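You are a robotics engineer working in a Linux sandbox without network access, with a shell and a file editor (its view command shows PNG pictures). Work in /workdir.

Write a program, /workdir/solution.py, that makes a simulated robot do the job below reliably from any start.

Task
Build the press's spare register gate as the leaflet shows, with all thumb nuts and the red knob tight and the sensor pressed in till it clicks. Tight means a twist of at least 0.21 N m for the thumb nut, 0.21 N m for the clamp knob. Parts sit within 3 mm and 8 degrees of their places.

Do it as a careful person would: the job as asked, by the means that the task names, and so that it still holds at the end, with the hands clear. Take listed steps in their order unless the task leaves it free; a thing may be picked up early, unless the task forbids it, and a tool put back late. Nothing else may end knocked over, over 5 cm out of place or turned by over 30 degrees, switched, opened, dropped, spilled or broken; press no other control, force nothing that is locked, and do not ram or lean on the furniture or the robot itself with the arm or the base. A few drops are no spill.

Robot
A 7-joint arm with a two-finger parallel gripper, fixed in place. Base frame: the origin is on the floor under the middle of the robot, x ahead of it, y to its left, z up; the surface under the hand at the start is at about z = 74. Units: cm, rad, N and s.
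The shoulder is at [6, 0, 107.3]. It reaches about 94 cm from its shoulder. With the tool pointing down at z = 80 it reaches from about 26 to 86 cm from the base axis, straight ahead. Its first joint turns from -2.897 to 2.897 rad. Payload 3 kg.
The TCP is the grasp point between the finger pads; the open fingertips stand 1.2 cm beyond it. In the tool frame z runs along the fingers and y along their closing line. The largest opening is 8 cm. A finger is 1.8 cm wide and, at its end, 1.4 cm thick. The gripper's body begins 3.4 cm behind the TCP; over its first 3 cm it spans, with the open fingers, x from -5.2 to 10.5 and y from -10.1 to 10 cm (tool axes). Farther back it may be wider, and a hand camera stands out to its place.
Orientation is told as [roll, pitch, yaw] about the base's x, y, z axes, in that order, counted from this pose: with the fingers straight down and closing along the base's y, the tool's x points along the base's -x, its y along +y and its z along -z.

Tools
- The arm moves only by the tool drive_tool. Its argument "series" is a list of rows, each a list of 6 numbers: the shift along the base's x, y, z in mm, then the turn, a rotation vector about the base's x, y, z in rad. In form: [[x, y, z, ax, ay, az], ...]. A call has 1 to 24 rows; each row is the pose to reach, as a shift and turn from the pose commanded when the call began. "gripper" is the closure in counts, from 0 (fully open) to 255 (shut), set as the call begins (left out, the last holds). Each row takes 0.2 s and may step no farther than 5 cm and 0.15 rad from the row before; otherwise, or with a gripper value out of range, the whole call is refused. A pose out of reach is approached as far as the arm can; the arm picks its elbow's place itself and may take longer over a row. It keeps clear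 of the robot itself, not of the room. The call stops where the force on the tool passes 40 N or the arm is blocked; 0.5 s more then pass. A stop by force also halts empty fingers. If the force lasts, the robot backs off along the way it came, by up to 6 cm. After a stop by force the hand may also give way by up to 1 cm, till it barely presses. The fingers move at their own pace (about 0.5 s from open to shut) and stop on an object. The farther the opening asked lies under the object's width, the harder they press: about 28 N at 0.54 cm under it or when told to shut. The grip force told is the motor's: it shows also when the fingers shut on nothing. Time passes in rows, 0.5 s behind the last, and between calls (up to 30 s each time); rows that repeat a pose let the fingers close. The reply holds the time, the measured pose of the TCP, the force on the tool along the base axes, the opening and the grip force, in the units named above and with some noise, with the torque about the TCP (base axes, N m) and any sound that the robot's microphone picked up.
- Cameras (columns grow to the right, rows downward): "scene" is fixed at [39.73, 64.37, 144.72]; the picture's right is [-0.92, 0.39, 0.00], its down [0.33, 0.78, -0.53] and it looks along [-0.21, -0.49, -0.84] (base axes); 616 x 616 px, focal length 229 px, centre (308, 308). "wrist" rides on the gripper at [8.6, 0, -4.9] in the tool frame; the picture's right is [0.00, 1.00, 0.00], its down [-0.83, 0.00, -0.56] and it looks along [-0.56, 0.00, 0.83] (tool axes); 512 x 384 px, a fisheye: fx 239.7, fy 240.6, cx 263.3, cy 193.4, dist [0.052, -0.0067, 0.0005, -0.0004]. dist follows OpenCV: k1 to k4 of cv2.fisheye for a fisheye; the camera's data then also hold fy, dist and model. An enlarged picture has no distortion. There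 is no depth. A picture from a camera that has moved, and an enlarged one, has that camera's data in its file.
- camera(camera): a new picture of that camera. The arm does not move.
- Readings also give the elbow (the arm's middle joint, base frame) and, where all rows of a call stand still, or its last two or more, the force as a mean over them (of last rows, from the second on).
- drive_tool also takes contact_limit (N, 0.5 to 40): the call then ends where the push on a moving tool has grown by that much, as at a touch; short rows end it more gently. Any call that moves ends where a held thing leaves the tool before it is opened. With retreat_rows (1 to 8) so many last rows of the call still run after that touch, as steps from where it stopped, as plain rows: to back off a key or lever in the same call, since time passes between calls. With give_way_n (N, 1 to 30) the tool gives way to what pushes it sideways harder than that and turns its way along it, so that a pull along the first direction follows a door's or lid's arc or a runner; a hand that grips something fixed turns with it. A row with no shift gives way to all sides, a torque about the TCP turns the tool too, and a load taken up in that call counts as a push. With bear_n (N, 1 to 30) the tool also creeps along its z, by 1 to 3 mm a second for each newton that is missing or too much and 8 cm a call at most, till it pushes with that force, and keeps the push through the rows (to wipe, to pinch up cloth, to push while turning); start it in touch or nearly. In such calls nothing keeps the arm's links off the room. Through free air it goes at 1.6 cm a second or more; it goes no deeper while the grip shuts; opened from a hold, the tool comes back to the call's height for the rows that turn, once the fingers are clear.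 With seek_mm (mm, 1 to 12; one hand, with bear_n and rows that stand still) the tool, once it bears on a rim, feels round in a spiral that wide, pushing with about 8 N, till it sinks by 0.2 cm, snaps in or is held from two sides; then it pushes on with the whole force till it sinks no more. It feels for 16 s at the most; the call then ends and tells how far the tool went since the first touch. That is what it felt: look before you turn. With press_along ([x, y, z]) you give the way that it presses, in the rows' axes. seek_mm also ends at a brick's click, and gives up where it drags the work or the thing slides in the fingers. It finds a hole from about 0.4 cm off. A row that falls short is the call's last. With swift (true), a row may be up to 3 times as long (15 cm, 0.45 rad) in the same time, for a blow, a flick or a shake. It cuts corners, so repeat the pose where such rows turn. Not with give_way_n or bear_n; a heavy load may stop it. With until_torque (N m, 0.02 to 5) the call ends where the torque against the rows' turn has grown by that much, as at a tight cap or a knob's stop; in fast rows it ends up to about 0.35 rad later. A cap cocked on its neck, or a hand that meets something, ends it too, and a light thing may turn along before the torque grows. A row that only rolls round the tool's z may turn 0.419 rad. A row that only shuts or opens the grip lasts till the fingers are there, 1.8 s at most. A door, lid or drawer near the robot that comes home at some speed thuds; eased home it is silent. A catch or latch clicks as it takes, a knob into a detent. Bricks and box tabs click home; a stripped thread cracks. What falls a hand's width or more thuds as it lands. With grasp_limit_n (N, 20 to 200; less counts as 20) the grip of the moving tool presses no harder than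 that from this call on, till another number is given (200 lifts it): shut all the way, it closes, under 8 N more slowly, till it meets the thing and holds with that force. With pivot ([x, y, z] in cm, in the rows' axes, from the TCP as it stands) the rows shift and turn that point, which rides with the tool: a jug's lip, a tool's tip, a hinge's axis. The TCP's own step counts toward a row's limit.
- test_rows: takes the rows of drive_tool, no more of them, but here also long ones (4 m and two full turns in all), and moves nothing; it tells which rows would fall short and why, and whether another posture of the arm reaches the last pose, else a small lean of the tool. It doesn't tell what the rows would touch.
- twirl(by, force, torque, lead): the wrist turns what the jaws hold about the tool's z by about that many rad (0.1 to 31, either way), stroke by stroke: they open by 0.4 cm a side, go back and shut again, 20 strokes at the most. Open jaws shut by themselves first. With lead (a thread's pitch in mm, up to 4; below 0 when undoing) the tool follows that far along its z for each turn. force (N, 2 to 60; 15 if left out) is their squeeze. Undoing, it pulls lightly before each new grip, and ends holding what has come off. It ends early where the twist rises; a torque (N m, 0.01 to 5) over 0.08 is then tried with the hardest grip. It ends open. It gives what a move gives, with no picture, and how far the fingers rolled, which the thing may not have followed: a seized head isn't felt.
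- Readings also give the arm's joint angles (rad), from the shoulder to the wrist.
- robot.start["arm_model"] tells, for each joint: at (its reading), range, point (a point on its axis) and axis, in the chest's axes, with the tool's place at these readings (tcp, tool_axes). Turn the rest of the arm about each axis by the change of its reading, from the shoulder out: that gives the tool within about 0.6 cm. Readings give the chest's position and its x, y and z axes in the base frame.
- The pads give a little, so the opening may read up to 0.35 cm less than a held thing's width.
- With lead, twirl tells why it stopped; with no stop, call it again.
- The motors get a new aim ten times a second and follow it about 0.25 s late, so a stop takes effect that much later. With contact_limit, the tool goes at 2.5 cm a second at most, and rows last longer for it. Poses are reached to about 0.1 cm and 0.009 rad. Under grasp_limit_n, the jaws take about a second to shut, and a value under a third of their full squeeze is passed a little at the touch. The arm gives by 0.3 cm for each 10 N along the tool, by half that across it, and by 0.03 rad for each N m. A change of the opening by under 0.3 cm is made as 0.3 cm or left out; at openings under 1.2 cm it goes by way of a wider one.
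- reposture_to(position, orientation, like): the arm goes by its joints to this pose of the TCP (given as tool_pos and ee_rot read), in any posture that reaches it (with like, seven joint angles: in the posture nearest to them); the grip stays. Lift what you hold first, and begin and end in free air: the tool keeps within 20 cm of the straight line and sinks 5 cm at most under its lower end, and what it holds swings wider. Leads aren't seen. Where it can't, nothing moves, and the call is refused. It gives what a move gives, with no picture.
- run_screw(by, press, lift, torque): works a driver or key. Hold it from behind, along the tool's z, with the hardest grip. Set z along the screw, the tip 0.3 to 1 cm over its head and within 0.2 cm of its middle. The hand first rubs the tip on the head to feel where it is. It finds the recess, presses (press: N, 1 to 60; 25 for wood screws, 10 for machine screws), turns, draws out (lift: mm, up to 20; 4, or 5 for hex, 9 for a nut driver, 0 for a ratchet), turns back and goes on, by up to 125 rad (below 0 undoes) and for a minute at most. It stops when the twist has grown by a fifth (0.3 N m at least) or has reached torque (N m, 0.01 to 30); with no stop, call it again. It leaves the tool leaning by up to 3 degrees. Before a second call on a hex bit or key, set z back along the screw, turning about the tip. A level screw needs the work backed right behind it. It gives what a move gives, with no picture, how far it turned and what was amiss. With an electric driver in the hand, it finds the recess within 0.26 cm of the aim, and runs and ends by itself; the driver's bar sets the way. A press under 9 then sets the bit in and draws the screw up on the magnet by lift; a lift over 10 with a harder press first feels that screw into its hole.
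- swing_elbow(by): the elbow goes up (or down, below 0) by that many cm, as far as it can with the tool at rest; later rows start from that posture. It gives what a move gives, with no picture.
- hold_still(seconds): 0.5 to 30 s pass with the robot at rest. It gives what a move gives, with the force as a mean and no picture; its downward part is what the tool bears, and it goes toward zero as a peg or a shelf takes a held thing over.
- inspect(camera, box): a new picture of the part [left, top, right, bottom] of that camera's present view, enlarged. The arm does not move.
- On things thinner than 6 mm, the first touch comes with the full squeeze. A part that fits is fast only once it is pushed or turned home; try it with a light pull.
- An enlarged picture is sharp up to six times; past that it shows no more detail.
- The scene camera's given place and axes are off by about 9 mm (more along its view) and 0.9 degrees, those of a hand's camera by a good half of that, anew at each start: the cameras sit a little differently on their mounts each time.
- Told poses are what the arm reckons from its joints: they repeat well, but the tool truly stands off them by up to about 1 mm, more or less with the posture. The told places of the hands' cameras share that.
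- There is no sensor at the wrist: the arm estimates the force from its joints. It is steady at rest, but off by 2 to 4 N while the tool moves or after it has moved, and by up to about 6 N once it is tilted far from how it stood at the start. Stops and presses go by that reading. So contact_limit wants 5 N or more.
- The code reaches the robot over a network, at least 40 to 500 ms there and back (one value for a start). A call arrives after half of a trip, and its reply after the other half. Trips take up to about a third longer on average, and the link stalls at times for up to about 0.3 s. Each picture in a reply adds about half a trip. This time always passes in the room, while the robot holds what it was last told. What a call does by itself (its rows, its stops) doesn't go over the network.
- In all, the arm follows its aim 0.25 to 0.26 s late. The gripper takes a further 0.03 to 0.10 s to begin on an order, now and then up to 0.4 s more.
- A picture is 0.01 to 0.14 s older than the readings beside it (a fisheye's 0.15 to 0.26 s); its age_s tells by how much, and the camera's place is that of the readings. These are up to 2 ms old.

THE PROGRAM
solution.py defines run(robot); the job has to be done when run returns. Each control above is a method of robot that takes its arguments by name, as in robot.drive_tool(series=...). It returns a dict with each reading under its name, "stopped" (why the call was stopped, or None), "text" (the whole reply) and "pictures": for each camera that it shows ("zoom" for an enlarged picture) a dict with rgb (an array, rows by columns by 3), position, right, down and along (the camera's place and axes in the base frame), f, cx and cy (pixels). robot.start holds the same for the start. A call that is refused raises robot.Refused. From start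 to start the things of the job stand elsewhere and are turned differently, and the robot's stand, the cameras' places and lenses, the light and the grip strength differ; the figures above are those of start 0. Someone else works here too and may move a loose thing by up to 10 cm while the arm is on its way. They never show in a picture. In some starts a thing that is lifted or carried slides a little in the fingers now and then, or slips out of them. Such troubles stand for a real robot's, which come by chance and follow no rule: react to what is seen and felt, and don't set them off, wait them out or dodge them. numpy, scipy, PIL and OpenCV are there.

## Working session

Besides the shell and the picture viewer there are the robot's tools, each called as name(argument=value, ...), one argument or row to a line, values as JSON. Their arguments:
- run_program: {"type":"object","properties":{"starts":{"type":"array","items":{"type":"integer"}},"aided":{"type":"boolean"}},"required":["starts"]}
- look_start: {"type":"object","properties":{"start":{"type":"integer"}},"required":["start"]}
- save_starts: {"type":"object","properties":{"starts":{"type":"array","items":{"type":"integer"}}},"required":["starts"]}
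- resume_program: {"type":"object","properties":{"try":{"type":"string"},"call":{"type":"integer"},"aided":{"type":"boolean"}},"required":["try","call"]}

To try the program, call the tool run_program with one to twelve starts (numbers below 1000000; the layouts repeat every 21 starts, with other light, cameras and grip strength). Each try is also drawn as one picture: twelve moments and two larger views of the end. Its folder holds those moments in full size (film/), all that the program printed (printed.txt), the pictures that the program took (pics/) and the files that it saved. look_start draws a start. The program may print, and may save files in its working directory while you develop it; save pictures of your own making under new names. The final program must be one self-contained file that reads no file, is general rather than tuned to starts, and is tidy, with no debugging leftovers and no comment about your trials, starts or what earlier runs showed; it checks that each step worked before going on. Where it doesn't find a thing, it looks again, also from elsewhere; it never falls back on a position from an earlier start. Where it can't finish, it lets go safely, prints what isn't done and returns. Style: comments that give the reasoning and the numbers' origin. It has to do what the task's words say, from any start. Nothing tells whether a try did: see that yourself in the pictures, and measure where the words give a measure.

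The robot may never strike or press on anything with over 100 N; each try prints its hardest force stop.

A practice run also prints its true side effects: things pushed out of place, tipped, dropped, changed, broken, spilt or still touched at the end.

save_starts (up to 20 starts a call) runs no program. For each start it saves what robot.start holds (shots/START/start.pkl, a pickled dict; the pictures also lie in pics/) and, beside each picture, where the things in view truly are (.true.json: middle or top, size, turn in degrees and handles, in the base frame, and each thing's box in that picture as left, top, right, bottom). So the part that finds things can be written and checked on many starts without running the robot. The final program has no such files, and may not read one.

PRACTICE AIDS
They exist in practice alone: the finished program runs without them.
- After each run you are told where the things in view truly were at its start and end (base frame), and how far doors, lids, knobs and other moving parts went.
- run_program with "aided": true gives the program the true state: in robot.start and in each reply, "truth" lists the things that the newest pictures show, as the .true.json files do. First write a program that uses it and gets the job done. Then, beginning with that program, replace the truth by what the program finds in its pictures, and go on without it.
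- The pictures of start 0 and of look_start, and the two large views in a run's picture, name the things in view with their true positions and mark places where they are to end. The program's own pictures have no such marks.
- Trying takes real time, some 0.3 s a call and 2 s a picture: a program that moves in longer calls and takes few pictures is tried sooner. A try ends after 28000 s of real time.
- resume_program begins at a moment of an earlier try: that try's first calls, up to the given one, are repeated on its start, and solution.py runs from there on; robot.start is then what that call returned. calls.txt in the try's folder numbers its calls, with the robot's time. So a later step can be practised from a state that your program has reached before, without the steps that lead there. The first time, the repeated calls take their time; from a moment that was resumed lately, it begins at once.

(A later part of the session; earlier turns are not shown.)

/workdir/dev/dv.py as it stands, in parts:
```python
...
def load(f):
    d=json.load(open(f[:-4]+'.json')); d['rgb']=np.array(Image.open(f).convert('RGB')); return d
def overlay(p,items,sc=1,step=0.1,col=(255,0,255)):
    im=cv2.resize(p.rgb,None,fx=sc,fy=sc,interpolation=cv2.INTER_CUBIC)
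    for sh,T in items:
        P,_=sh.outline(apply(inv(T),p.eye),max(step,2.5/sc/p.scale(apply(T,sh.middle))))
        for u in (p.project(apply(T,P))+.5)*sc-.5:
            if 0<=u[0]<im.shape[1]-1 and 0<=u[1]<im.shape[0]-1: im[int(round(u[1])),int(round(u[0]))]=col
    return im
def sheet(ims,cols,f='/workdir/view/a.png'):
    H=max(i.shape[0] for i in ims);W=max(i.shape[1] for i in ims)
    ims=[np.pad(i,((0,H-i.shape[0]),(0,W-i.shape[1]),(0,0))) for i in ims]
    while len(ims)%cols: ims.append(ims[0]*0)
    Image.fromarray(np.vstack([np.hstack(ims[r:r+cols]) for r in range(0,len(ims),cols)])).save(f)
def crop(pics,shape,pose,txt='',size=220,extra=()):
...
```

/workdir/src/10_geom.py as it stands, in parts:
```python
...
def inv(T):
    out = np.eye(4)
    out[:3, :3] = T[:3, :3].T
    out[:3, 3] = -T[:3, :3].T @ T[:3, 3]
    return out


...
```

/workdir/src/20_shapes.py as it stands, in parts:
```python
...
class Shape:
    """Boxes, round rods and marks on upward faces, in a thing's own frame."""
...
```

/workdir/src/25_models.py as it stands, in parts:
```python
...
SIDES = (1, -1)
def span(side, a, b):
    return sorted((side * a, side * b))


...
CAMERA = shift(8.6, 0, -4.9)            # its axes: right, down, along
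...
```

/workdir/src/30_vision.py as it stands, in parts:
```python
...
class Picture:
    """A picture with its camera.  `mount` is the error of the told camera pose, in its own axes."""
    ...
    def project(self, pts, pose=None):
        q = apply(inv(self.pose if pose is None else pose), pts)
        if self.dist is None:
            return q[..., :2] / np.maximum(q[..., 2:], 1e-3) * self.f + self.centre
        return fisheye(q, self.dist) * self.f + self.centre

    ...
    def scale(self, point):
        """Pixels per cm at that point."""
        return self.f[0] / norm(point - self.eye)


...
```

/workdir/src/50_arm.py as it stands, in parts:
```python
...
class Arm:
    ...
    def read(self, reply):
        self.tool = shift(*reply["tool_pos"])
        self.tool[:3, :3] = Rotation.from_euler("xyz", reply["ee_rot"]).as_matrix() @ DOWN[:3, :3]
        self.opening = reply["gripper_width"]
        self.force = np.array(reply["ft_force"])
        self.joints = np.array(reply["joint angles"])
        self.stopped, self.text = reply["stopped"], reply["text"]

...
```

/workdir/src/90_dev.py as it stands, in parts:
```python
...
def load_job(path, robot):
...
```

```bash
cd /workdir; cat src/55_grasp.py src/60_survey.py src/70_job.py src/90_dev.py; cat dev/build.sh dev/dv.py
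```

```text
# ---------------------------------------------------------------- choosing a grasp
# Where the pads may take each part: the point between them, the part's axis along which they
# close, the width there, and a price for holding it badly.  A price of POOR or more only serves
# to move the part to a better spot.
POOR = 2.0
HOLDS = {
    BAR: [((x, 0, 0.7), 1, 2.8, price) for x, price in ((0, 0), (1, 0.4), (-1, 0.4), (2, 1.2), (-2, 1.2), (4, POOR),
                                                        (-4, POOR), (7, 3), (-7, 3))] + [((0, 0, 0.7), 2, 1.4, POOR)],
    FINGER: [((0, 0, 2.8), 1, 0.8, 0), ((0, 0, 3.3), 1, 0.8, 0.3), ((0, 0, 2.8), 0, 2.0, 0.4), ((0, 0, 2), 0, 2.0, POOR)],
    NUT: [((0, 0, 0.95), 1, 2.6, 0), ((0, 0, 0.78), 2, 1.55, POOR)],
    BLOCK: [((0, 0, 2.75), 1, 1.64, 0), ((0, 0, 3.0), 1, 1.64, 0.3), ((0, 0, 1.7), 1, 1.64, POOR),
            ((0, 0, 4.15), 1, 0.48, POOR), ((0, 0, 2.25), 2, 4.5, POOR)],
    SPRING: [((0, 0, 1.1), 1, 1.6, 0), ((0, 0, 1.5), 1, 1.6, 0.3), ((0, 0, 1), 2, 2.0, POOR)],
    BRIDGE: [((0, 2, 0.6), 1, 6.4, 0), ((0, 2.3, 0.6), 0, 2.7, 1.0)] + [((x, 0, 0.6), 1, 2.4, POOR) for x in (-2.6, 2.6)],
    SENSOR: [((0, 0, 4.5), 1, 2.2, 0), ((0, 0, 2.78), 2, 5.55, POOR), ((0, 0, 1.8), 1, 1.2, POOR)],
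    PAD: [((x, 0, 1.3), 1, 1.8, 0.3 * abs(x)) for x in (0, 1.5, -1.5)] + [((0, 0, 1.3), 0, 5.0, 0.6), ((0, 0, 1.1), 2, 2.2, POOR)],
    GUIDE: [((x, 0, 0.7), 1, 2.4, 0.3 * abs(x)) for x in (0, 1.5, -1.5, 2.9, -2.9)] + [((0, 0, 0.7), 2, 1.4, POOR)],
    KNOB: [((0, 0, 0.95), 1, 3.1, 0), ((0, 0, 0.78), 2, 1.55, POOR)]}
HOLDS[DRIVE] = HOLDS[PINCH] = [((0, 0, z), 1, 2.4, 0.3 * abs(z)) for z in (0, 1.2, -1.2, 2.5, -2.5)]
MARGINS = (0.1, 0.2, 0.4, 0.8)          # room beside the hand ...
CRAMPED = np.array([1.5, 0.7, 0.2, 0])  # ... and the price of having no more
PLAY = 0.4                              # between each pad and the part on the way down
STROKE = np.pi / 2                      # of the wrist when it turns a nut
PAD_POINTS = np.array([(x, 0, z) for x in np.linspace(-0.9, 0.9, 19) for z in np.linspace(-0.7, 1.2, 20)])

Plan = collections.namedtuple("Plan", "price width grasp pick place")      # pick and place turn the part into itself


@functools.cache
def symmetries(kind):
    spins = [turn(z=a) for a in np.linspace(0, 2 * np.pi, kind.spins or 24, endpoint=False)]
    if kind in (BLOCK, SENSOR):
        return np.array(spins)
    middle = shift(z=kind.shape.middle[2])
    return np.array(spins + [s @ middle @ turn(y=np.pi) @ inv(middle) for s in spins])


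@functools.cache
def grasps(kind):
    """(price, width, the tool's pose in the part's frame), with the hand pitched every 15 degrees."""
    out = []
    # How far the point lies beyond the TCP.  The drive roller goes so deep between the tables
    # that only the last of the fingers fits beside it.
    depth = 0.75 if kind is DRIVE else 0.5
    for point, axis, width, price in HOLDS[kind]:
        closing = (turn(z=np.pi / 2), np.eye(4), turn(x=np.pi / 2))[axis]
        for way, pitch in itertools.product((0, np.pi) if kind.spins == 1 or axis == 2 else (0,), np.arange(-11, 13) * np.pi / 12):
            out.append((price, width, shift(*point) @ closing @ turn(y=pitch) @ turn(z=way) @ DOWN @ shift(z=-depth)))
    return out


def lean_price(tools):
    """The hand may lean by up to 0.9 rad, though less on the camera's side, and little across the jaws."""
    lean = np.arccos(np.clip(-tools[:, 2, 2], -1, 1))
    across = np.abs(tools[:, 2, 1])
    return np.where((lean < 0.9) & (across < 0.55), 1.5 * lean ** 2 + across, np.inf)


def bite(kind, width, grasp):
    """How widely (cm, rms) the pads touch the part."""
    pts = PAD_POINTS[kind.shape.distance(apply(grasp, PAD_POINTS + (0, width / 2 - 0.02, 0))) < 0]
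    return norm(pts.std(0)) if len(pts) > 5 else 0.0


class Planner:
    def __init__(self, arm, scene, thing):
        self.arm, self.scene, self.thing, self.kind = arm, scene, thing, thing.kind
        self.reliefs = {}

    def gaps(self, pose, tools, opening):
        spot = tuple(np.round(apply(pose, self.kind.shape.middle)))
        if spot not in self.reliefs:
            self.reliefs[spot] = Relief(self.scene, np.array(spot), 0.1, MARGINS, [self.thing])
        return self.reliefs[spot].gaps(tools, hand_points(round(opening, 1)))

    def reach_price(self, tools):
        slack = np.minimum(self.arm.slack(tools), self.arm.slack(shift(z=8) @ tools))
        return np.where(slack > 0.1, 2 * np.maximum(0.4 - slack, 0), np.inf)

    def pick(self, pose, width, grasp):
        """The price of taking the part at that pose, its symmetry, and the grasp, raised if need be."""
        turns = symmetries(self.kind)
        price = lean_price(pose @ turns @ grasp)
        turns, price = turns[price < np.inf], price[price < np.inf]
        if not len(turns):
            return np.inf, None, None
        tools = pose @ turns @ grasp
        gaps = np.minimum(*(self.gaps(pose, T, width + 2 * PLAY) for T in (tools, tools @ shift(z=-2))))
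        lift = np.maximum(0.2 - gaps, 0)
        price = price + self.reach_price(tools) + CRAMPED[:, None] + lift
        # Of equally good ones, the one that needs least turning of the hand.
        price += 0.03 * np.abs([polar(T)[3] - polar(self.arm.tool)[3] for T in tools])
        margin, k = np.unravel_index(price.argmin(), price.shape)
        grasp = inv(pose @ turns[k]) @ shift(z=lift[margin, k]) @ tools[k]
        hold = bite(self.kind, width, grasp)
        return (price[margin, k] + 8 * max(0.38 - hold, 0) if hold > 0.2 else np.inf), turns[k], grasp

    def place(self, goal, width, grasp, screwed, near):
        """The price of setting the part down at the goal, and its symmetry."""
        turns = symmetries(self.kind)
        price = lean_price(goal @ turns @ grasp)
        turns, price = turns[price < np.inf], price[price < np.inf]
        if not len(turns) or screwed and price.min() > 0.02:
            return np.inf, None
        tools = goal @ turns @ grasp
        price += 0.03 * np.abs([polar(T)[3] - polar(near)[3] for T in tools])
        stroke = [tools @ turn(z=a) for a in (np.linspace(0, STROKE, 7) if screwed else (0,))]
        gaps = np.min([self.gaps(goal, T, width + (0.8 if screwed else 0.5)) for T in stroke], 0)
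        price += np.where(gaps > 0.08, CRAMPED[:, None], np.inf).min(0)
        price += np.max([self.reach_price(T) for T in stroke[::6]], 0)
        return price.min(), turns[price.argmin()]

    def carry(self, start, goal, screwed=False, poor=False):
        """The cheapest way to bring the part from one pose to the other with one grasp, or None."""
        turns = symmetries(self.kind)
        options = [(price + lean_price(start @ turns @ G).min() + lean_price(goal @ turns @ G).min(), price, width, G)
                   for price, width, G in grasps(self.kind) if poor or price < POOR]
        best = Plan(9.0, None, None, None, None)
        for least, price, width, grasp in sorted(options, key=lambda o: o[0]):
            if least >= best.price:
                break
            taking, pick, grasp = self.pick(start, width, grasp)
            if price + taking < best.price:
                setting, place = self.place(goal, width, grasp, screwed, start @ pick @ grasp)
                if price + taking + setting < best.price:
                    best = Plan(price + taking + setting, width, grasp, pick, place)
        return None if best.grasp is None else best


# ---------------------------------------------------------------- getting about and looking round
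# Turn against the base, pitch and distance of the views that calibrate the camera: turns of over a
# quarter circle show its sideways error, and the pitches its error in height.
CALIBRATION_VIEWS = ((-1.2, 0.1, 30), (0, 0.55, 29), (1.3, 0.1, 30), (2.6, 0.25, 29), (1.3, 0.45, 29), (0, 0, 32))
# Spots in the gate's frame whose pictures, each 40 cm wide, cover the bench within the arm's reach.
SURVEY_SPOTS = ((-4, 36), (14, 24), (14, -8), (18, -38), (-8, -42), (-12, -18), (-12, 10))


def view_pose(point, distance, yaw, pitch):
    """The tool's pose that has the point in the middle of the picture."""
    return shift(*point) @ turn(z=yaw) @ turn(y=pitch) @ DOWN @ shift(*-apply(CAMERA, (0, 0, distance)))


class Surveyor:
    def __init__(self, robot):
        self.arm = Arm(robot)
        self.scene = None
        self.held, self.grip = None, None           # the thing in the hand, and its pose in the tool's frame

    def carried_points(self):
        pts = hand_points(round(self.arm.opening, 1))
        return pts if self.held is None else np.vstack([pts, apply(self.grip, self.held.shape.skin(0.6))])

    def travel(self, goal):
        """Straight up, over whatever is in the way with 1.5 cm to spare, and straight down."""
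        arm = self.arm
        a, b = polar(arm.aim), polar(goal)
        # Rows of at most 4 cm and 0.13 rad.
        n = int(max(norm((b - a)[:3] * (max(a[1], b[1]), 1, 1)) / 4, (abs(b[0] + b[3] - a[0] - a[3]) + norm((b - a)[4:])) / 0.13)) + 1
        path = np.array([unpolar(v) for v in np.linspace(a, b, 3 * n + 1)])
        if self.scene is not None:
            relief = Relief(self.scene, self.scene.base.middle, 0.5, (1.5,), [self.held])
            need = path[:, 2, 3] + 1.5 - relief.gaps(path, self.carried_points())[0]
            need = np.maximum(path[:, 2, 3], maximum_filter1d(need, 5))
            path[:, 2, 3] = np.minimum(np.maximum.accumulate(need), np.maximum.accumulate(need[::-1])[::-1])
        poses = [arm.aim]
        for k, corner in enumerate(list(path[::3]) + [goal]):
            if norm(between(poses[-1], corner)) > 0.05:
                # At either end the arm gets a row to catch up, so that it cuts no corner.
                poses += line(poses[-1], corner, 4.5, 0.14) if 0 < k <= n else [poses[-1]] * (k > 0) + line(poses[-1], corner, 2.5) + [corner]
        arm.follow(poses[1:] + [goal, goal])
        self.track()
        if norm(between(arm.tool, goal)) > 0.5:
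            raise Trouble(f"the arm did not get where it should: {arm.stopped or 'out of reach'}")

    def track(self):
        if self.held is not None:
            self.held.pose = self.arm.tool @ self.grip

    def look_at(self, point, distance, radius, turns=(0, 0.8, -0.8, 1.6)):
        """A picture of that point from as steeply above as the arm can reach."""
        bearing = np.arctan2(point[1], point[0] - SHOULDER[0])
        options = [(0.3 * abs(a) - pitch, view_pose(point, distance, bearing + a, pitch))
                   for a in turns for pitch in (0.45, 0.25, 0.05, -0.15, -0.35)]
        poses = np.array([pose for _, pose in sorted(options, key=lambda o: o[0])])
        good = self.arm.slack(poses) > 0.2
        if self.scene is not None:
            good &= Relief(self.scene, point, 0.5, (2.5,)).gaps(poses, self.carried_points())[0] > 2.5
        if not good.any():
            return None
        self.travel(poses[good.argmax()])
        return self.arm.picture(point, radius)

    def find_base(self):
        """Finds the base in the first picture, else in a sweep from side to side, and calibrates on it."""
        arm = self.arm
        for bearing in (None, 0, 0.6, 1.2, -0.6, -1.2):
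            if bearing is None:
                pic = arm.develop(arm.robot.start["pictures"]["wrist"])
            else:
                self.travel(unpolar((bearing, 42, BENCH + 38, 0, 0, 0.2)))
                pic = arm.develop(arm.robot.camera(camera="wrist")["pictures"]["wrist"])
            found = spot_base(pic)
            if not found or found[0][1] < 0.45:
                continue
            base, pics = found[0][0], []
            for yaw, pitch, distance in CALIBRATION_VIEWS:
                middle = apply(base, (0, 0, 3))
                pose = view_pose(middle, distance, yaw_of(base) + yaw, pitch)
                if arm.slack(pose[None])[0] > 0.1:
                    self.travel(pose)
                    pics.append(arm.picture(middle, 0.52 * distance))
            mount, base, misfit = calibrate(pics, base)
            note("calibrated", mount[:3, 3], base[:3, 3], misfit, len(pics))  # DEV
            if len(pics) >= 4 and misfit < 1.2:
                arm.mount, self.scene = mount, Scene(base, pics)
                return pics
        raise Trouble("the gate's base was not found")

    def survey(self, pics):
        scene = self.scene
        for spot in SURVEY_SPOTS:
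            pics.append(self.look_at(apply(scene.base.pose, (*spot, 0)), 37, 18.5))
        corners = apply(scene.base.pose, [(x, y, 0) for x in (-28, 36) for y in (-60, 54)])[:, :2]
        view = TopView([p for p in pics if p], corners.min(0), corners.max(0), scene.bench + 1)
        # Large and boldly coloured things come first, and then no longer mislead the search for the others.
        for kind in (LEAFLET, RACK, DRIVE, PINCH, BRIDGE, BAR, GUIDE, PAD, SENSOR, KNOB, SPRING, BLOCK, NUT):
            for merit, pose in scene.find(kind, view, COUNTS[kind] or 1, kind.rests[:1]):
                note("found", kind.name, (inv(scene.base.pose) @ pose)[:3, 3], merit)  # DEV
                scene.add(kind, pose, view.pics)
        scene.map_clutter(view)
        scene.map_bench(view)


# ---------------------------------------------------------------- the job
class Job(Surveyor):
    def __init__(self, robot):
        super().__init__(robot)
        self.built = {}                 # seat's name: thing

    def carrier(self, seat):
        return self.scene.base if seat.on is None else self.built[seat.on]

    def goal(self, seat):
        return self.carrier(seat).pose @ seat.pose

    def take(self, thing, plan):
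        arm, scene = self.arm, self.scene
        grasp = plan.pick @ plan.grasp
        arm.set_opening(plan.width + 2 * PLAY)
        self.travel(shift(z=10) @ thing.pose @ grasp)
        far = arm.picture(thing.middle, thing.shape.size / 2 + 3)
        thing.pose, merit = scene.locate(thing.kind, thing.pose, [far], 1.0, scene.blockers(thing))
        note("far", merit)  # DEV
        arm.glide(shift(z=2) @ thing.pose @ grasp @ shift(z=-2), 2.0, rest=2)
        near = arm.picture(thing.middle, thing.shape.size / 2 + 1)
        before = thing.pose  # DEV
        thing.pose, merit = fit(thing.shape, thing.pose, [far, near], np.array([0.3, 0.3, 0.15, 0.01, 0.01, 0.05]),
                                (0.25, 0.15, 0.08, 0.08), scene.blockers(thing))
        note("near", merit, between(before, thing.pose), "low", apply(thing.pose, thing.shape.skin(0.5))[:, 2].min() - scene.bench)  # DEV
        show("take", [far, near], [thing])  # DEV
        tool = thing.pose @ grasp
        arm.follow(line(arm.aim, tool @ shift(z=-2), 0.5) + line(tool @ shift(z=-2), tool, 0.4), contact_limit=7)
        note("down", arm.stopped, between(tool, arm.tool), arm.force)  # DEV
        arm.set_opening(0)
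        note("shut", arm.opening, plan.width, arm.force, arm.text[-200:])  # DEV
        # The jaws centre and square the part; the rest of its pose in the hand is as measured.
        off = inv(arm.tool) @ thing.pose @ grasp
        self.held, self.grip = thing, shift(off[0, 3], 0, off[2, 3]) @ turn(y=rotvec(off)[1]) @ inv(grasp)
        arm.follow(line(arm.aim, arm.aim @ shift(z=-0.5), 0.5) + line(arm.aim @ shift(z=-0.5), shift(z=3) @ arm.aim, 0.8))
        self.track()

    def insert(self, thing, seat, plan):
        arm, scene = self.arm, self.scene
        spin = plan.place @ inv(plan.pick)
        self.travel(shift(z=seat.entry + 1.0) @ self.goal(seat) @ spin @ inv(self.grip))
        wide, close = arm.picture(), arm.picture(thing.middle, min(thing.shape.size / 2 + 2.5, 7))
        carrier = self.carrier(seat)
        before = carrier.pose
        local, merit = fit(carrier.shape, carrier.pose, [wide, close], np.array([0.15, 0.15, 0.1, 0.003, 0.003, 0.005]),
                           (0.25, 0.15, 0.08, 0.08), scene.blockers(carrier))
        note("carrier", merit, (inv(scene.base.pose) @ local @ seat.pose)[:3, 3] - (inv(scene.base.pose) @ before @ seat.pose)[:3, 3], between(before, local)[3:])  # DEV
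        pose, merit = fit(thing.shape, thing.pose, [close], np.array([0.2, 0.1, 0.05, 0.01, 0.03, 0.01]),
                          (0.3, 0.2, 0.1, 0.06, 0.06), scene.blockers(thing), arm.tool)
        note("in hand", merit, between(self.grip, inv(arm.tool) @ pose))  # DEV
        self.grip = inv(arm.tool) @ pose
        self.track()
        show("hover", [wide, close], [thing, Thing(carrier.kind, local)])  # DEV
        tool = local @ seat.pose @ spin @ inv(self.grip)
        arm.glide(shift(z=seat.entry + 0.25) @ tool, 0.3, rest=2)
        note("over rim", between(shift(z=seat.entry + 0.25) @ tool, arm.tool), arm.force)  # DEV
        arm.glide(shift(z=-0.1) @ tool, 0.2, contact_limit=6)
        note("lowered", arm.stopped, between(tool, arm.tool), arm.force)  # DEV
        self.track()
        if seat.kind in SCREWED:
            raise SystemExit  # DEV
        arm.set_opening(plan.width + 0.5)
        self.held, thing.seated, self.built[seat.name] = None, True, thing
        arm.rise(seat.entry + 3, rest=2)
        after = arm.picture(thing.middle, thing.shape.size / 2 + 2)
        thing.pose, merit = fit(thing.shape, self.goal(seat) @ spin, [after], np.array([0.2, 0.2, 0.05, 0.01, 0.01, 0.02]),
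                                (0.3, 0.2, 0.1, 0.06), scene.blockers(thing))
        note("seated", merit, between(self.goal(seat) @ spin, thing.pose))  # DEV
        show("seated", [after], [thing])  # DEV
        thing.pose = thing.pose @ inv(spin)

    def install(self, seat):
        goal = self.goal(seat)
        plans = [(Planner(self.arm, self.scene, t).carry(t.pose, goal, seat.kind in SCREWED), t)
                 for t in self.scene.of(seat.kind) if not t.seated]
        plan, thing = min((p for p in plans if p[0]), key=lambda p: p[0].price)
        note("plan", plan.price, thing.middle)  # DEV
        self.take(thing, plan)
        self.insert(thing, seat, plan)

    def build(self):
        if self.scene is None:
            self.survey(self.find_base())
        for seat in SEATS:
            if seat.name not in self.built:
                checkpoint(self, seat.name)  # DEV
                self.install(seat)


def run(robot):
    job = Job(robot)
    job = resumed(job)  # DEV
    job.build()


# ---- development only
import copyreg, io, os, pickle, time, glob
from PIL import Image
np.set_printoptions(suppress=True, linewidth=220, precision=3)
KINDS = {k.name: k for k in list(globals().values()) if isinstance(k, Kind)}
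STATE = dict(calls=0, time=0.0, shown=0, t0=time.time())


def note(*a):
    print(f"[{STATE['calls']} {STATE['time']:.0f}s]", *[round(float(x), 3) if isinstance(x, (float, np.floating)) else x for x in a], flush=True)


def show(name, pics, things):
    ims = []
    for p in pics:
        im = p.rgb.copy()
        for t in things:
            P, _ = t.shape.outline(apply(inv(t.pose), p.eye), 4 / p.scale(t.middle))
            W = apply(t.pose, P)
            u = p.project(W[apply(inv(p.pose), W)[:, 2] > 1])
            u = np.round(u[p.inside(u)]).astype(int)
            im[u[:, 1], u[:, 0]] = (255, 0, 255)
        ims.append(im)
    Image.fromarray(np.hstack(ims)).save(f"v{STATE['calls']:03d}_{name}.jpg", quality=92)


class Counting:
    def __init__(self, robot):
        self.inner, self.start, self.Refused = robot, robot.start, robot.Refused

    def __getattr__(self, name):
        def call(**k):
            r = getattr(self.inner, name)(**k)
            STATE["calls"] += 1
            STATE["time"] = r.get("time", STATE["time"])
            return r
        return call


class Saver(pickle.Pickler):
    def persistent_id(self, o):
        if isinstance(o, Kind): return ("kind", o.name)
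        if isinstance(o, Shape): return ("shape", next(k.name for k in KINDS.values() if k.shape is o))
        if isinstance(o, Counting): return ("robot", "")
        if isinstance(o, type) and o.__name__ in ("Thing", "Scene", "Arm", "Job", "Plan", "Seat"): return ("class", o.__name__)


def checkpoint(job, name):
    note("=====", name, f"real {time.time() - STATE['t0']:.0f}s")
    with open(f"state{STATE['calls']:03d}.pkl", "wb") as f:
        Saver(f).dump((STATE["calls"], job))


_Job = Job


def load_job(path, robot):
    class Loader(pickle.Unpickler):
        def persistent_load(self, pid):
            return {"kind": lambda n: KINDS[n], "shape": lambda n: KINDS[n].shape, "robot": lambda n: robot,
                    "class": lambda n: globals()[n]}[pid[0]](pid[1])
    STATE["calls"], job = Loader(open(path, "rb")).load()
    return job


def resumed(job):
    return job


_run = run


def run(robot):
    global resumed, Job
    robot = Counting(robot)
    if "arm_model" not in robot.start or robot.start.get("time", 0) > 0:
        job = load_job(open("/workdir/dev/resume.txt").read().strip(), robot)
        Job = lambda r: job
    try:
        _run(robot)
    except SystemExit:
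        note("exit")
    Job = _Job
#!/bin/bash
cd /workdir
if [ "$1" = final ]; then cat src/[0-8]*.py | grep -v '# DEV$' > solution.py; else cat src/[0-9]*.py > solution.py; fi
python -m py_compile solution.py && rm -rf __pycache__; wc -l solution.py
import json, glob, sys, time, pickle, os
from PIL import Image
for f in sorted(glob.glob('/workdir/src/[0-8]*.py')): exec(compile(open(f).read(),f,'exec'))
np.set_printoptions(suppress=True,linewidth=200,precision=3)
def load(f):
    d=json.load(open(f[:-4]+'.json')); d['rgb']=np.array(Image.open(f).convert('RGB')); return d
def overlay(p,items,sc=1,step=0.1,col=(255,0,255)):
    im=cv2.resize(p.rgb,None,fx=sc,fy=sc,interpolation=cv2.INTER_CUBIC)
    for sh,T in items:
        P,_=sh.outline(apply(inv(T),p.eye),max(step,2.5/sc/p.scale(apply(T,sh.middle))))
        for u in (p.project(apply(T,P))+.5)*sc-.5:
            if 0<=u[0]<im.shape[1]-1 and 0<=u[1]<im.shape[0]-1: im[int(round(u[1])),int(round(u[0]))]=col
    return im
def sheet(ims,cols,f='/workdir/view/a.png'):
    H=max(i.shape[0] for i in ims);W=max(i.shape[1] for i in ims)
    ims=[np.pad(i,((0,H-i.shape[0]),(0,W-i.shape[1]),(0,0))) for i in ims]
    while len(ims)%cols: ims.append(ims[0]*0)
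    Image.fromarray(np.vstack([np.hstack(ims[r:r+cols]) for r in range(0,len(ims),cols)])).save(f)
def crop(pics,shape,pose,txt='',size=220,extra=()):
    c=apply(pose,shape.middle)
    p=max(pics,key=lambda p:(p.inside(p.project(c),15) and apply(inv(p.pose),c)[2]>0)*p.scale(c))
    sc=max(1,min(4,size/(p.scale(c)*(shape.size+3))))
    im=overlay(p,[(shape,pose)]+list(extra),sc); u=(p.project(c)*sc).astype(int)
    im=np.pad(im,((size,size),(size,size),(0,0))); u=np.clip(u,0,im.shape[0]-2*size)
    im=im[u[1]+size//2:u[1]+size//2+size,u[0]+size//2:u[0]+size//2+size].copy()
    cv2.putText(im,txt,(2,12),0,.42,(255,255,0)); return im
```

```bash
cd /workdir; ls runs/011_start8; cat runs/011_start8/printed.txt | tail -30; tail -20 runs/011_start8/calls.txt | cut -c1-200; cat dev/m.py
```

```text
calls.txt
film
film.png
pics
printed.txt
solution.py
state026.pkl
state043.pkl
v032_take.jpg
v038_hover.jpg
v043_seated.jpg
v048_take.jpg
v055_hover.jpg
[26 44s] ===== head stop bar real 55s
[26 44s] plan 1.517 [19.644 53.428 74.656]
[30 72s] far 0.996
[32 74s] near 1.0 [-0.026  0.014  0.042  0.002 -0.     0.   ] low 0.06
[33 76s] down None [-0.    -0.03   0.03  -0.001 -0.001  0.002] [ 0.7  0.6 -0.8]
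[34 78s] shut 2.76 2.8 [ 0.9  0.1 -0.7] 02, -1.941]
elbow: [28.41, 17.0, 123.8]
joints allow a turn about the tool's z of: [5.411, -1.745]
chest position: [0.01, -0.01, 107.29]
chest axes: [[1.0, 0.0, 0.0], [0.0, 1.0, 0.0], [0.0, 0.0, 1.0]]
[38 84s] carrier 0.831 [0.038 0.002 0.05 ] [-0.003  0.002  0.002]
[38 84s] in hand 0.932 [-0.082  0.058  0.004  0.002  0.    -0.001]
[39 86s] over rim [-0.011 -0.036 -0.002  0.004 -0.002  0.003] [ 0.1 -0.1 -1.1]
[40 90s] lowered None [-0.001  0.064  0.048  0.004 -0.005  0.001] [0.6 1.4 2.2]
[43 94s] seated 0.918 [-0.006  0.104  0.039  0.     0.     0.003]
[43 94s] ===== left bar nut real 95s
[43 94s] plan 0.554 [43.147 17.509 74.737]
[46 100s] far 0.654
[48 102s] near 0.739 [ 0.041 -0.025  0.077  0.003 -0.007 -0.   ] low 0.102
[49 104s] down None [ 0.014 -0.022 -0.043  0.002  0.001 -0.003] [ 0.1 -0.2 -0.5]
[50 106s] shut 2.71 2.6 [ 0.1 -0.2 -0.4] 7, -0.782]
elbow: [26.69, 1.29, 132.52]
joints allow a turn about the tool's z of: [4.363, -3.142]
chest position: [0.01, -0.01, 107.29]
chest axes: [[1.0, 0.0, 0.0], [0.0, 1.0, 0.0], [0.0, 0.0, 1.0]]
[55 114s] carrier 0.835 [-0.058  0.025  0.052] [-0.001  0.001  0.   ]
[55 114s] in hand 0.729 [-0.03  -0.195  0.001 -0.003 -0.006 -0.   ]
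[56 116s] over rim [ 0.025  0.036  0.011  0.001  0.    -0.002] [ 1.1 -1.   0.1]
[57 118s] lowered stopped in row 4: the force on the tool changed by as much as was asked; the commanded pose now lies on the row's line, as far along as the tool got [ 0.055  0.026  1.121  0.001  0.    -0.002] [ 1.6 -1.2  1.1]
[57 118s] exit
38 84.7 s inspect
39 86.5 s drive_tool
40 90.0 s drive_tool
41 91.6 s drive_tool
42 93.8 s drive_tool
43 93.9 s inspect
44 96.8 s drive_tool
45 100.2 s drive_tool
46 100.2 s inspect
47 101.9 s drive_tool
48 102.0 s inspect
49 104.4 s drive_tool
50 105.6 s drive_tool
51 107.4 s drive_tool
52 113.0 s drive_tool
53 114.3 s drive_tool
54 114.4 s inspect
55 114.5 s inspect
56 116.3 s drive_tool
57 117.5 s drive_tool
import sys,numpy as np,cv2
from PIL import Image
# m.py out cols scale files...
out,cols,sc=sys.argv[1],int(sys.argv[2]),float(sys.argv[3])
ims=[]
for f in sys.argv[4:]:
    i=np.array(Image.open(f).convert('RGB'))
    if sc!=1: i=cv2.resize(i,None,fx=sc,fy=sc,interpolation=cv2.INTER_AREA if sc<1 else cv2.INTER_CUBIC)
    i=np.ascontiguousarray(i)
    cv2.putText(i,f.split('/')[-1][:-4],(3,14),0,0.5,(255,0,255),1)
    ims.append(i)
H=max(i.shape[0] for i in ims);W=max(i.shape[1] for i in ims)
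ims=[np.pad(i,((0,H-i.shape[0]),(0,W-i.shape[1]),(0,0))) for i in ims]
while len(ims)%cols: ims.append(ims[0]*0)
Image.fromarray(np.vstack([np.hstack(ims[r:r+cols]) for r in range(0,len(ims),cols)])).save(out)
```

```bash
cd /workdir; python dev/m.py view/a.png 2 0.85 runs/011_start8/v032_take.jpg runs/011_start8/v038_hover.jpg runs/011_start8/v048_take.jpg runs/011_start8/v055_hover.jpg
```

```text
(no output)
```

View /workdir/view/a.png

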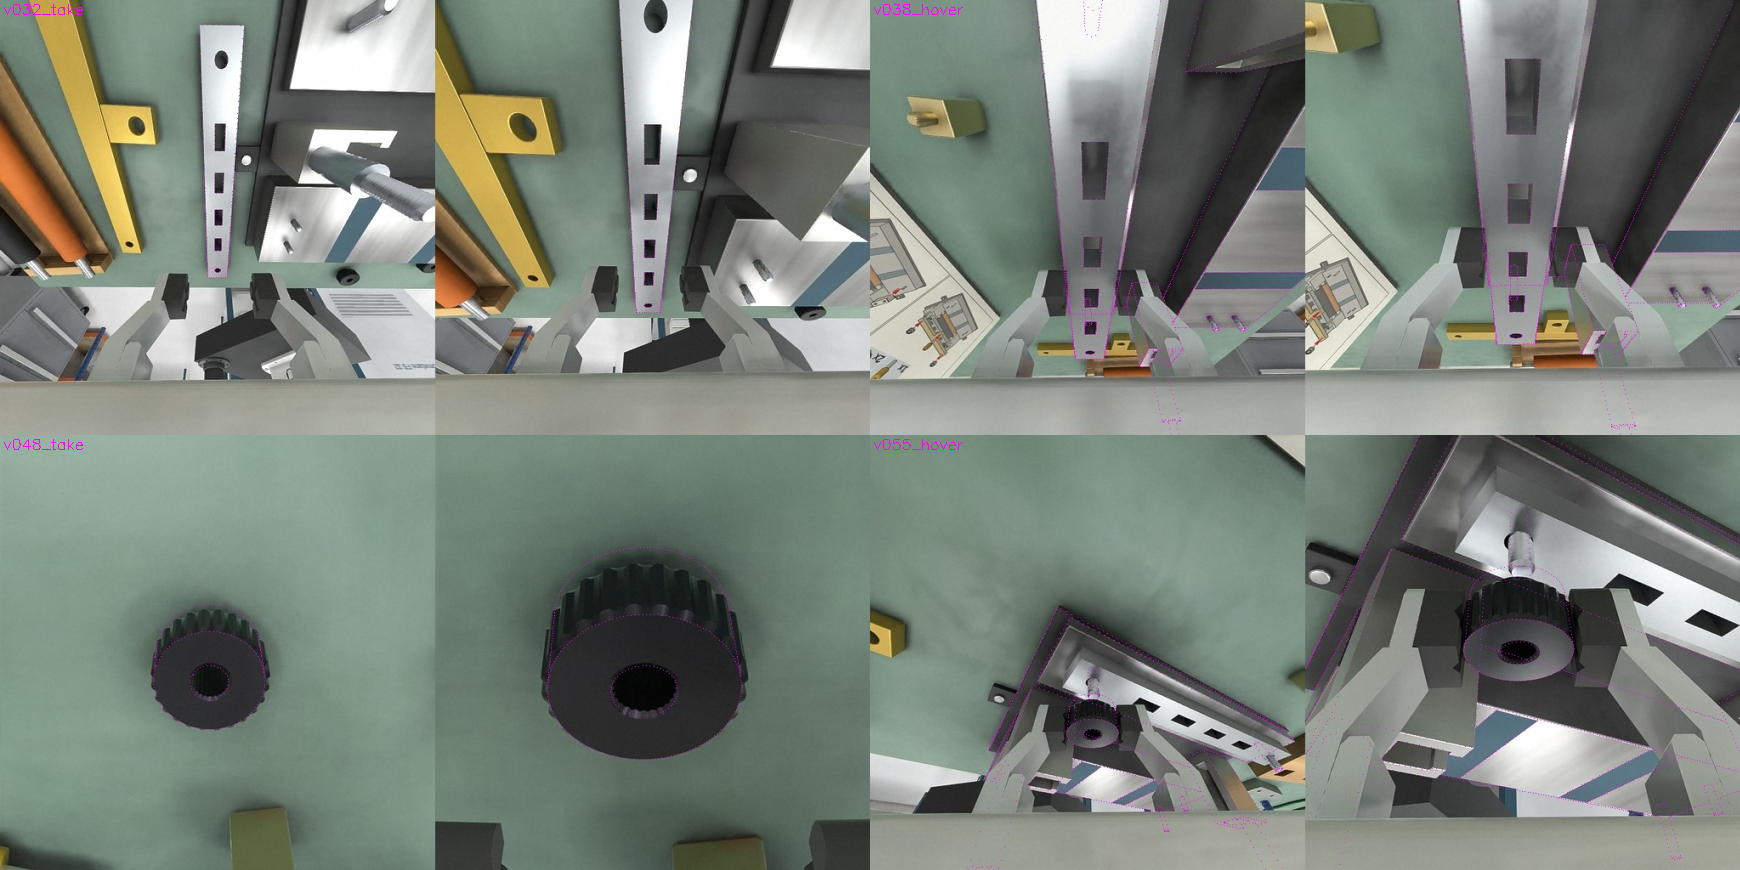

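```bash
cd /workdir; python - <<'E'
from PIL import Image
import numpy as np
a=Image.open('runs/011_start8/v048_take.jpg').crop((512+100,110,512+400,410)).resize((800,800),Image.BICUBIC)
b=Image.open('runs/011_start8/v055_hover.jpg').crop((512+100,60,512+400,360)).resize((800,800),Image.BICUBIC)
im=np.hstack([np.array(a),np.array(b)]).astype(float)
Image.fromarray((255*(im/255)**0.6).astype(np.uint8)).save('view/a.png')
E
```

```text
(no output)
```

View /workdir/view/a.png

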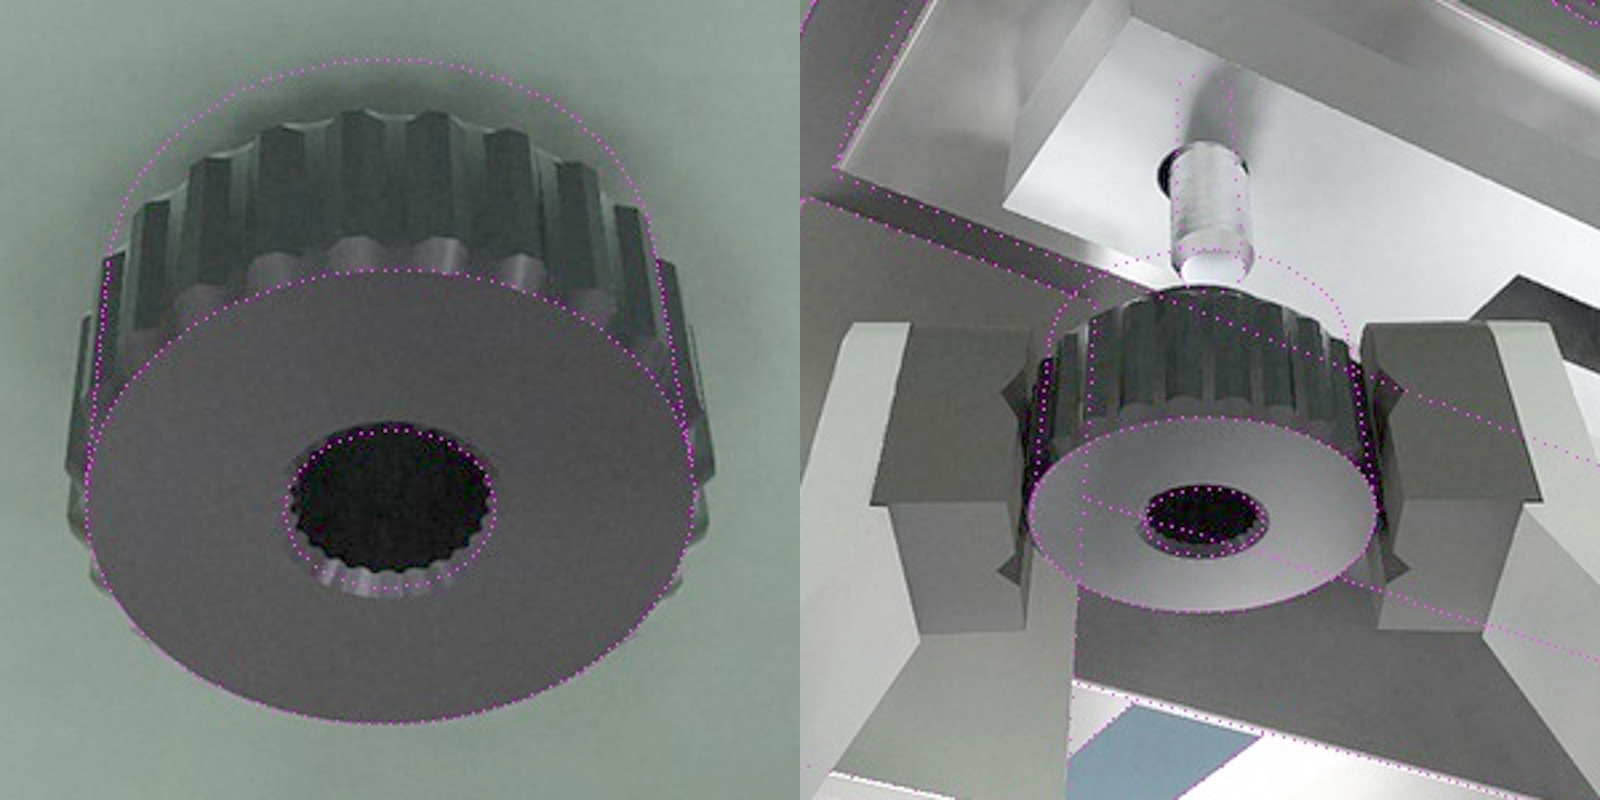

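```bash
cd /workdir; ls runs/011_start8/pics | tail -22; head -30 runs/011_start8/printed.txt | cut -c1-150 | head -3; python - <<'E'
import json,glob
for f in sorted(glob.glob('/workdir/runs/011_start8/pics/*zoom*.json'))[-7:]:
    d=json.load(open(f)); print(f[-20:],{k:d[k] for k in d if k in('f','cx','cy','position','along','age_s')})
E
```

```text
029_zoom.json
029_zoom.png
032_zoom.json
032_zoom.png
038_zoom.json
038_zoom.png
040_zoom.json
040_zoom.png
047_zoom.json
047_zoom.png
048_zoom.json
048_zoom.png
054_zoom.json
054_zoom.png
058_zoom.json
058_zoom.png
060_zoom.json
060_zoom.png
069_zoom.json
069_zoom.png
070_zoom.json
070_zoom.png
[12 23s] calibrated [-0.323  0.433  0.204] [36.98  44.282 73.951] 0.415 6
[26 44s] found leaflet [22.565 -3.756  0.717] 0.751
[26 44s] found rack [  8.4   -30.11    0.018] 0.992
8/pics/047_zoom.json {'position': [47.7, 43.03, 86.86], 'along': [-0.4024, 0.3947, -0.826], 'f': 199.1, 'cx': 256.5, 'cy': 258.9, 'age_s': 0.197}
8/pics/048_zoom.json {'position': [47.7, 43.03, 86.85], 'along': [-0.4024, 0.3947, -0.826], 'f': 262.0, 'cx': 245.1, 'cy': 190.0, 'age_s': 0.198}
8/pics/054_zoom.json {'position': [47.77, 43.01, 88.76], 'along': [-0.4025, 0.3939, -0.8264], 'f': 197.6, 'cx': 251.9, 'cy': 263.4, 'age_s': 0.174}
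8/pics/058_zoom.json {'position': [45.18, 9.23, 90.21], 'along': [-0.1474, 0.5416, -0.8276], 'f': 838.2, 'cx': 253.0, 'cy': 372.7, 'age_s': 0.204}
8/pics/060_zoom.json {'position': [45.32, 9.32, 84.24], 'along': [-0.1476, 0.5417, -0.8275], 'f': 1025.0, 'cx': 238.6, 'cy': 152.5, 'age_s': 0.175}
8/pics/069_zoom.json {'position': [36.12, 65.0, 85.79], 'along': [-0.1452, -0.544, -0.8265], 'f': 199.1, 'cx': 256.5, 'cy': 258.9, 'age_s': 0.193}
8/pics/070_zoom.json {'position': [36.12, 65.0, 85.79], 'along': [-0.1452, -0.544, -0.8265], 'f': 423.6, 'cx': 240.2, 'cy': 56.8, 'age_s': 0.181}
```

```bash
cd /workdir; cat > dev/st.py <<'E'
exec(open('/workdir/dev/dv.py').read())
_s=open('/workdir/src/90_dev.py').read()
exec(_s[:_s.index('def resumed')])
E
cat > dev/t19.py <<'E'
exec(open('/workdir/dev/st.py').read())
job=load_job('/workdir/runs/011_start8/state043.pkl',None)
m=job.arm.mount; print(m)
ims=[]
for n,op in (('048',2.76),('070',2.71)):
    p=Picture(load(f'/workdir/runs/011_start8/pics/{n}_zoom.png'),m)
    tool=p.told@inv(CAMERA)
    pads=Shape(boxes=[(-0.9,0.9,*span(s,op/2,op/2+1.45),-0.7,1.2) for s in SIDES])
    im=overlay(p,[(pads,tool)],3)
    c=(p.project(tool[:3,3])*3).astype(int); h=int(p.scale(tool[:3,3])*3*3.5)
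    ims.append(cv2.resize(im[c[1]-h//2:c[1]+h//2,c[0]-h:c[0]+h],(1000,500),interpolation=cv2.INTER_AREA))
sheet(ims,1)
E
python dev/t19.py
```

```text
[[ 1.    -0.001  0.009 -0.323]
 [ 0.001  1.     0.003  0.433]
 [-0.009 -0.003  1.     0.204]
 [ 0.     0.     0.     1.   ]]
```

View /workdir/view/a.png

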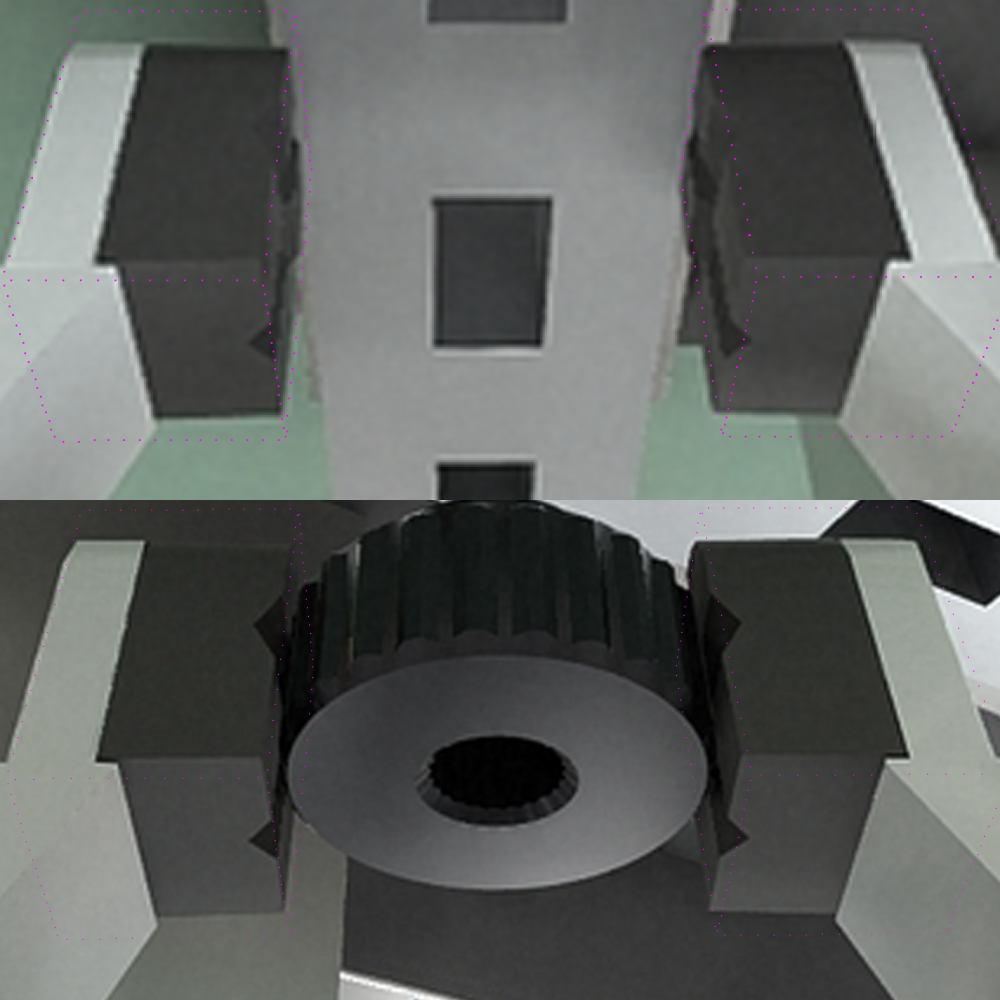

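```bash
cd /workdir; cat > dev/e1.py <<'E'
import numpy as np
np.set_printoptions(suppress=True, precision=3)
def P(tag, r):
    print(tag, r["time"], r["tool_pos"], r["ee_rot"], "F", r["ft_force"], "T", r["torque"], "w", r["gripper_width"], r["gripper_force"], "q7", r["joint angles"][6], "stopped:", r["stopped"])
def run(robot):
    P("start", robot.start)
    r = robot.inspect(camera="wrist", box=[183, 192, 343, 352]); print(list(r.keys())); print(r["text"][:600])
    for by in (1.0, 3.0, 10.0, 31):
        r = robot.twirl(by=by, lead=1.0, torque=0.3)
        P(f"twirl {by}", r); print("   ", r["text"][:420].replace("\n", " | "))
        robot.inspect(camera="wrist", box=[183, 192, 343, 352])
E
cp dev/e1.py solution.py
```

```text
(no output)
```

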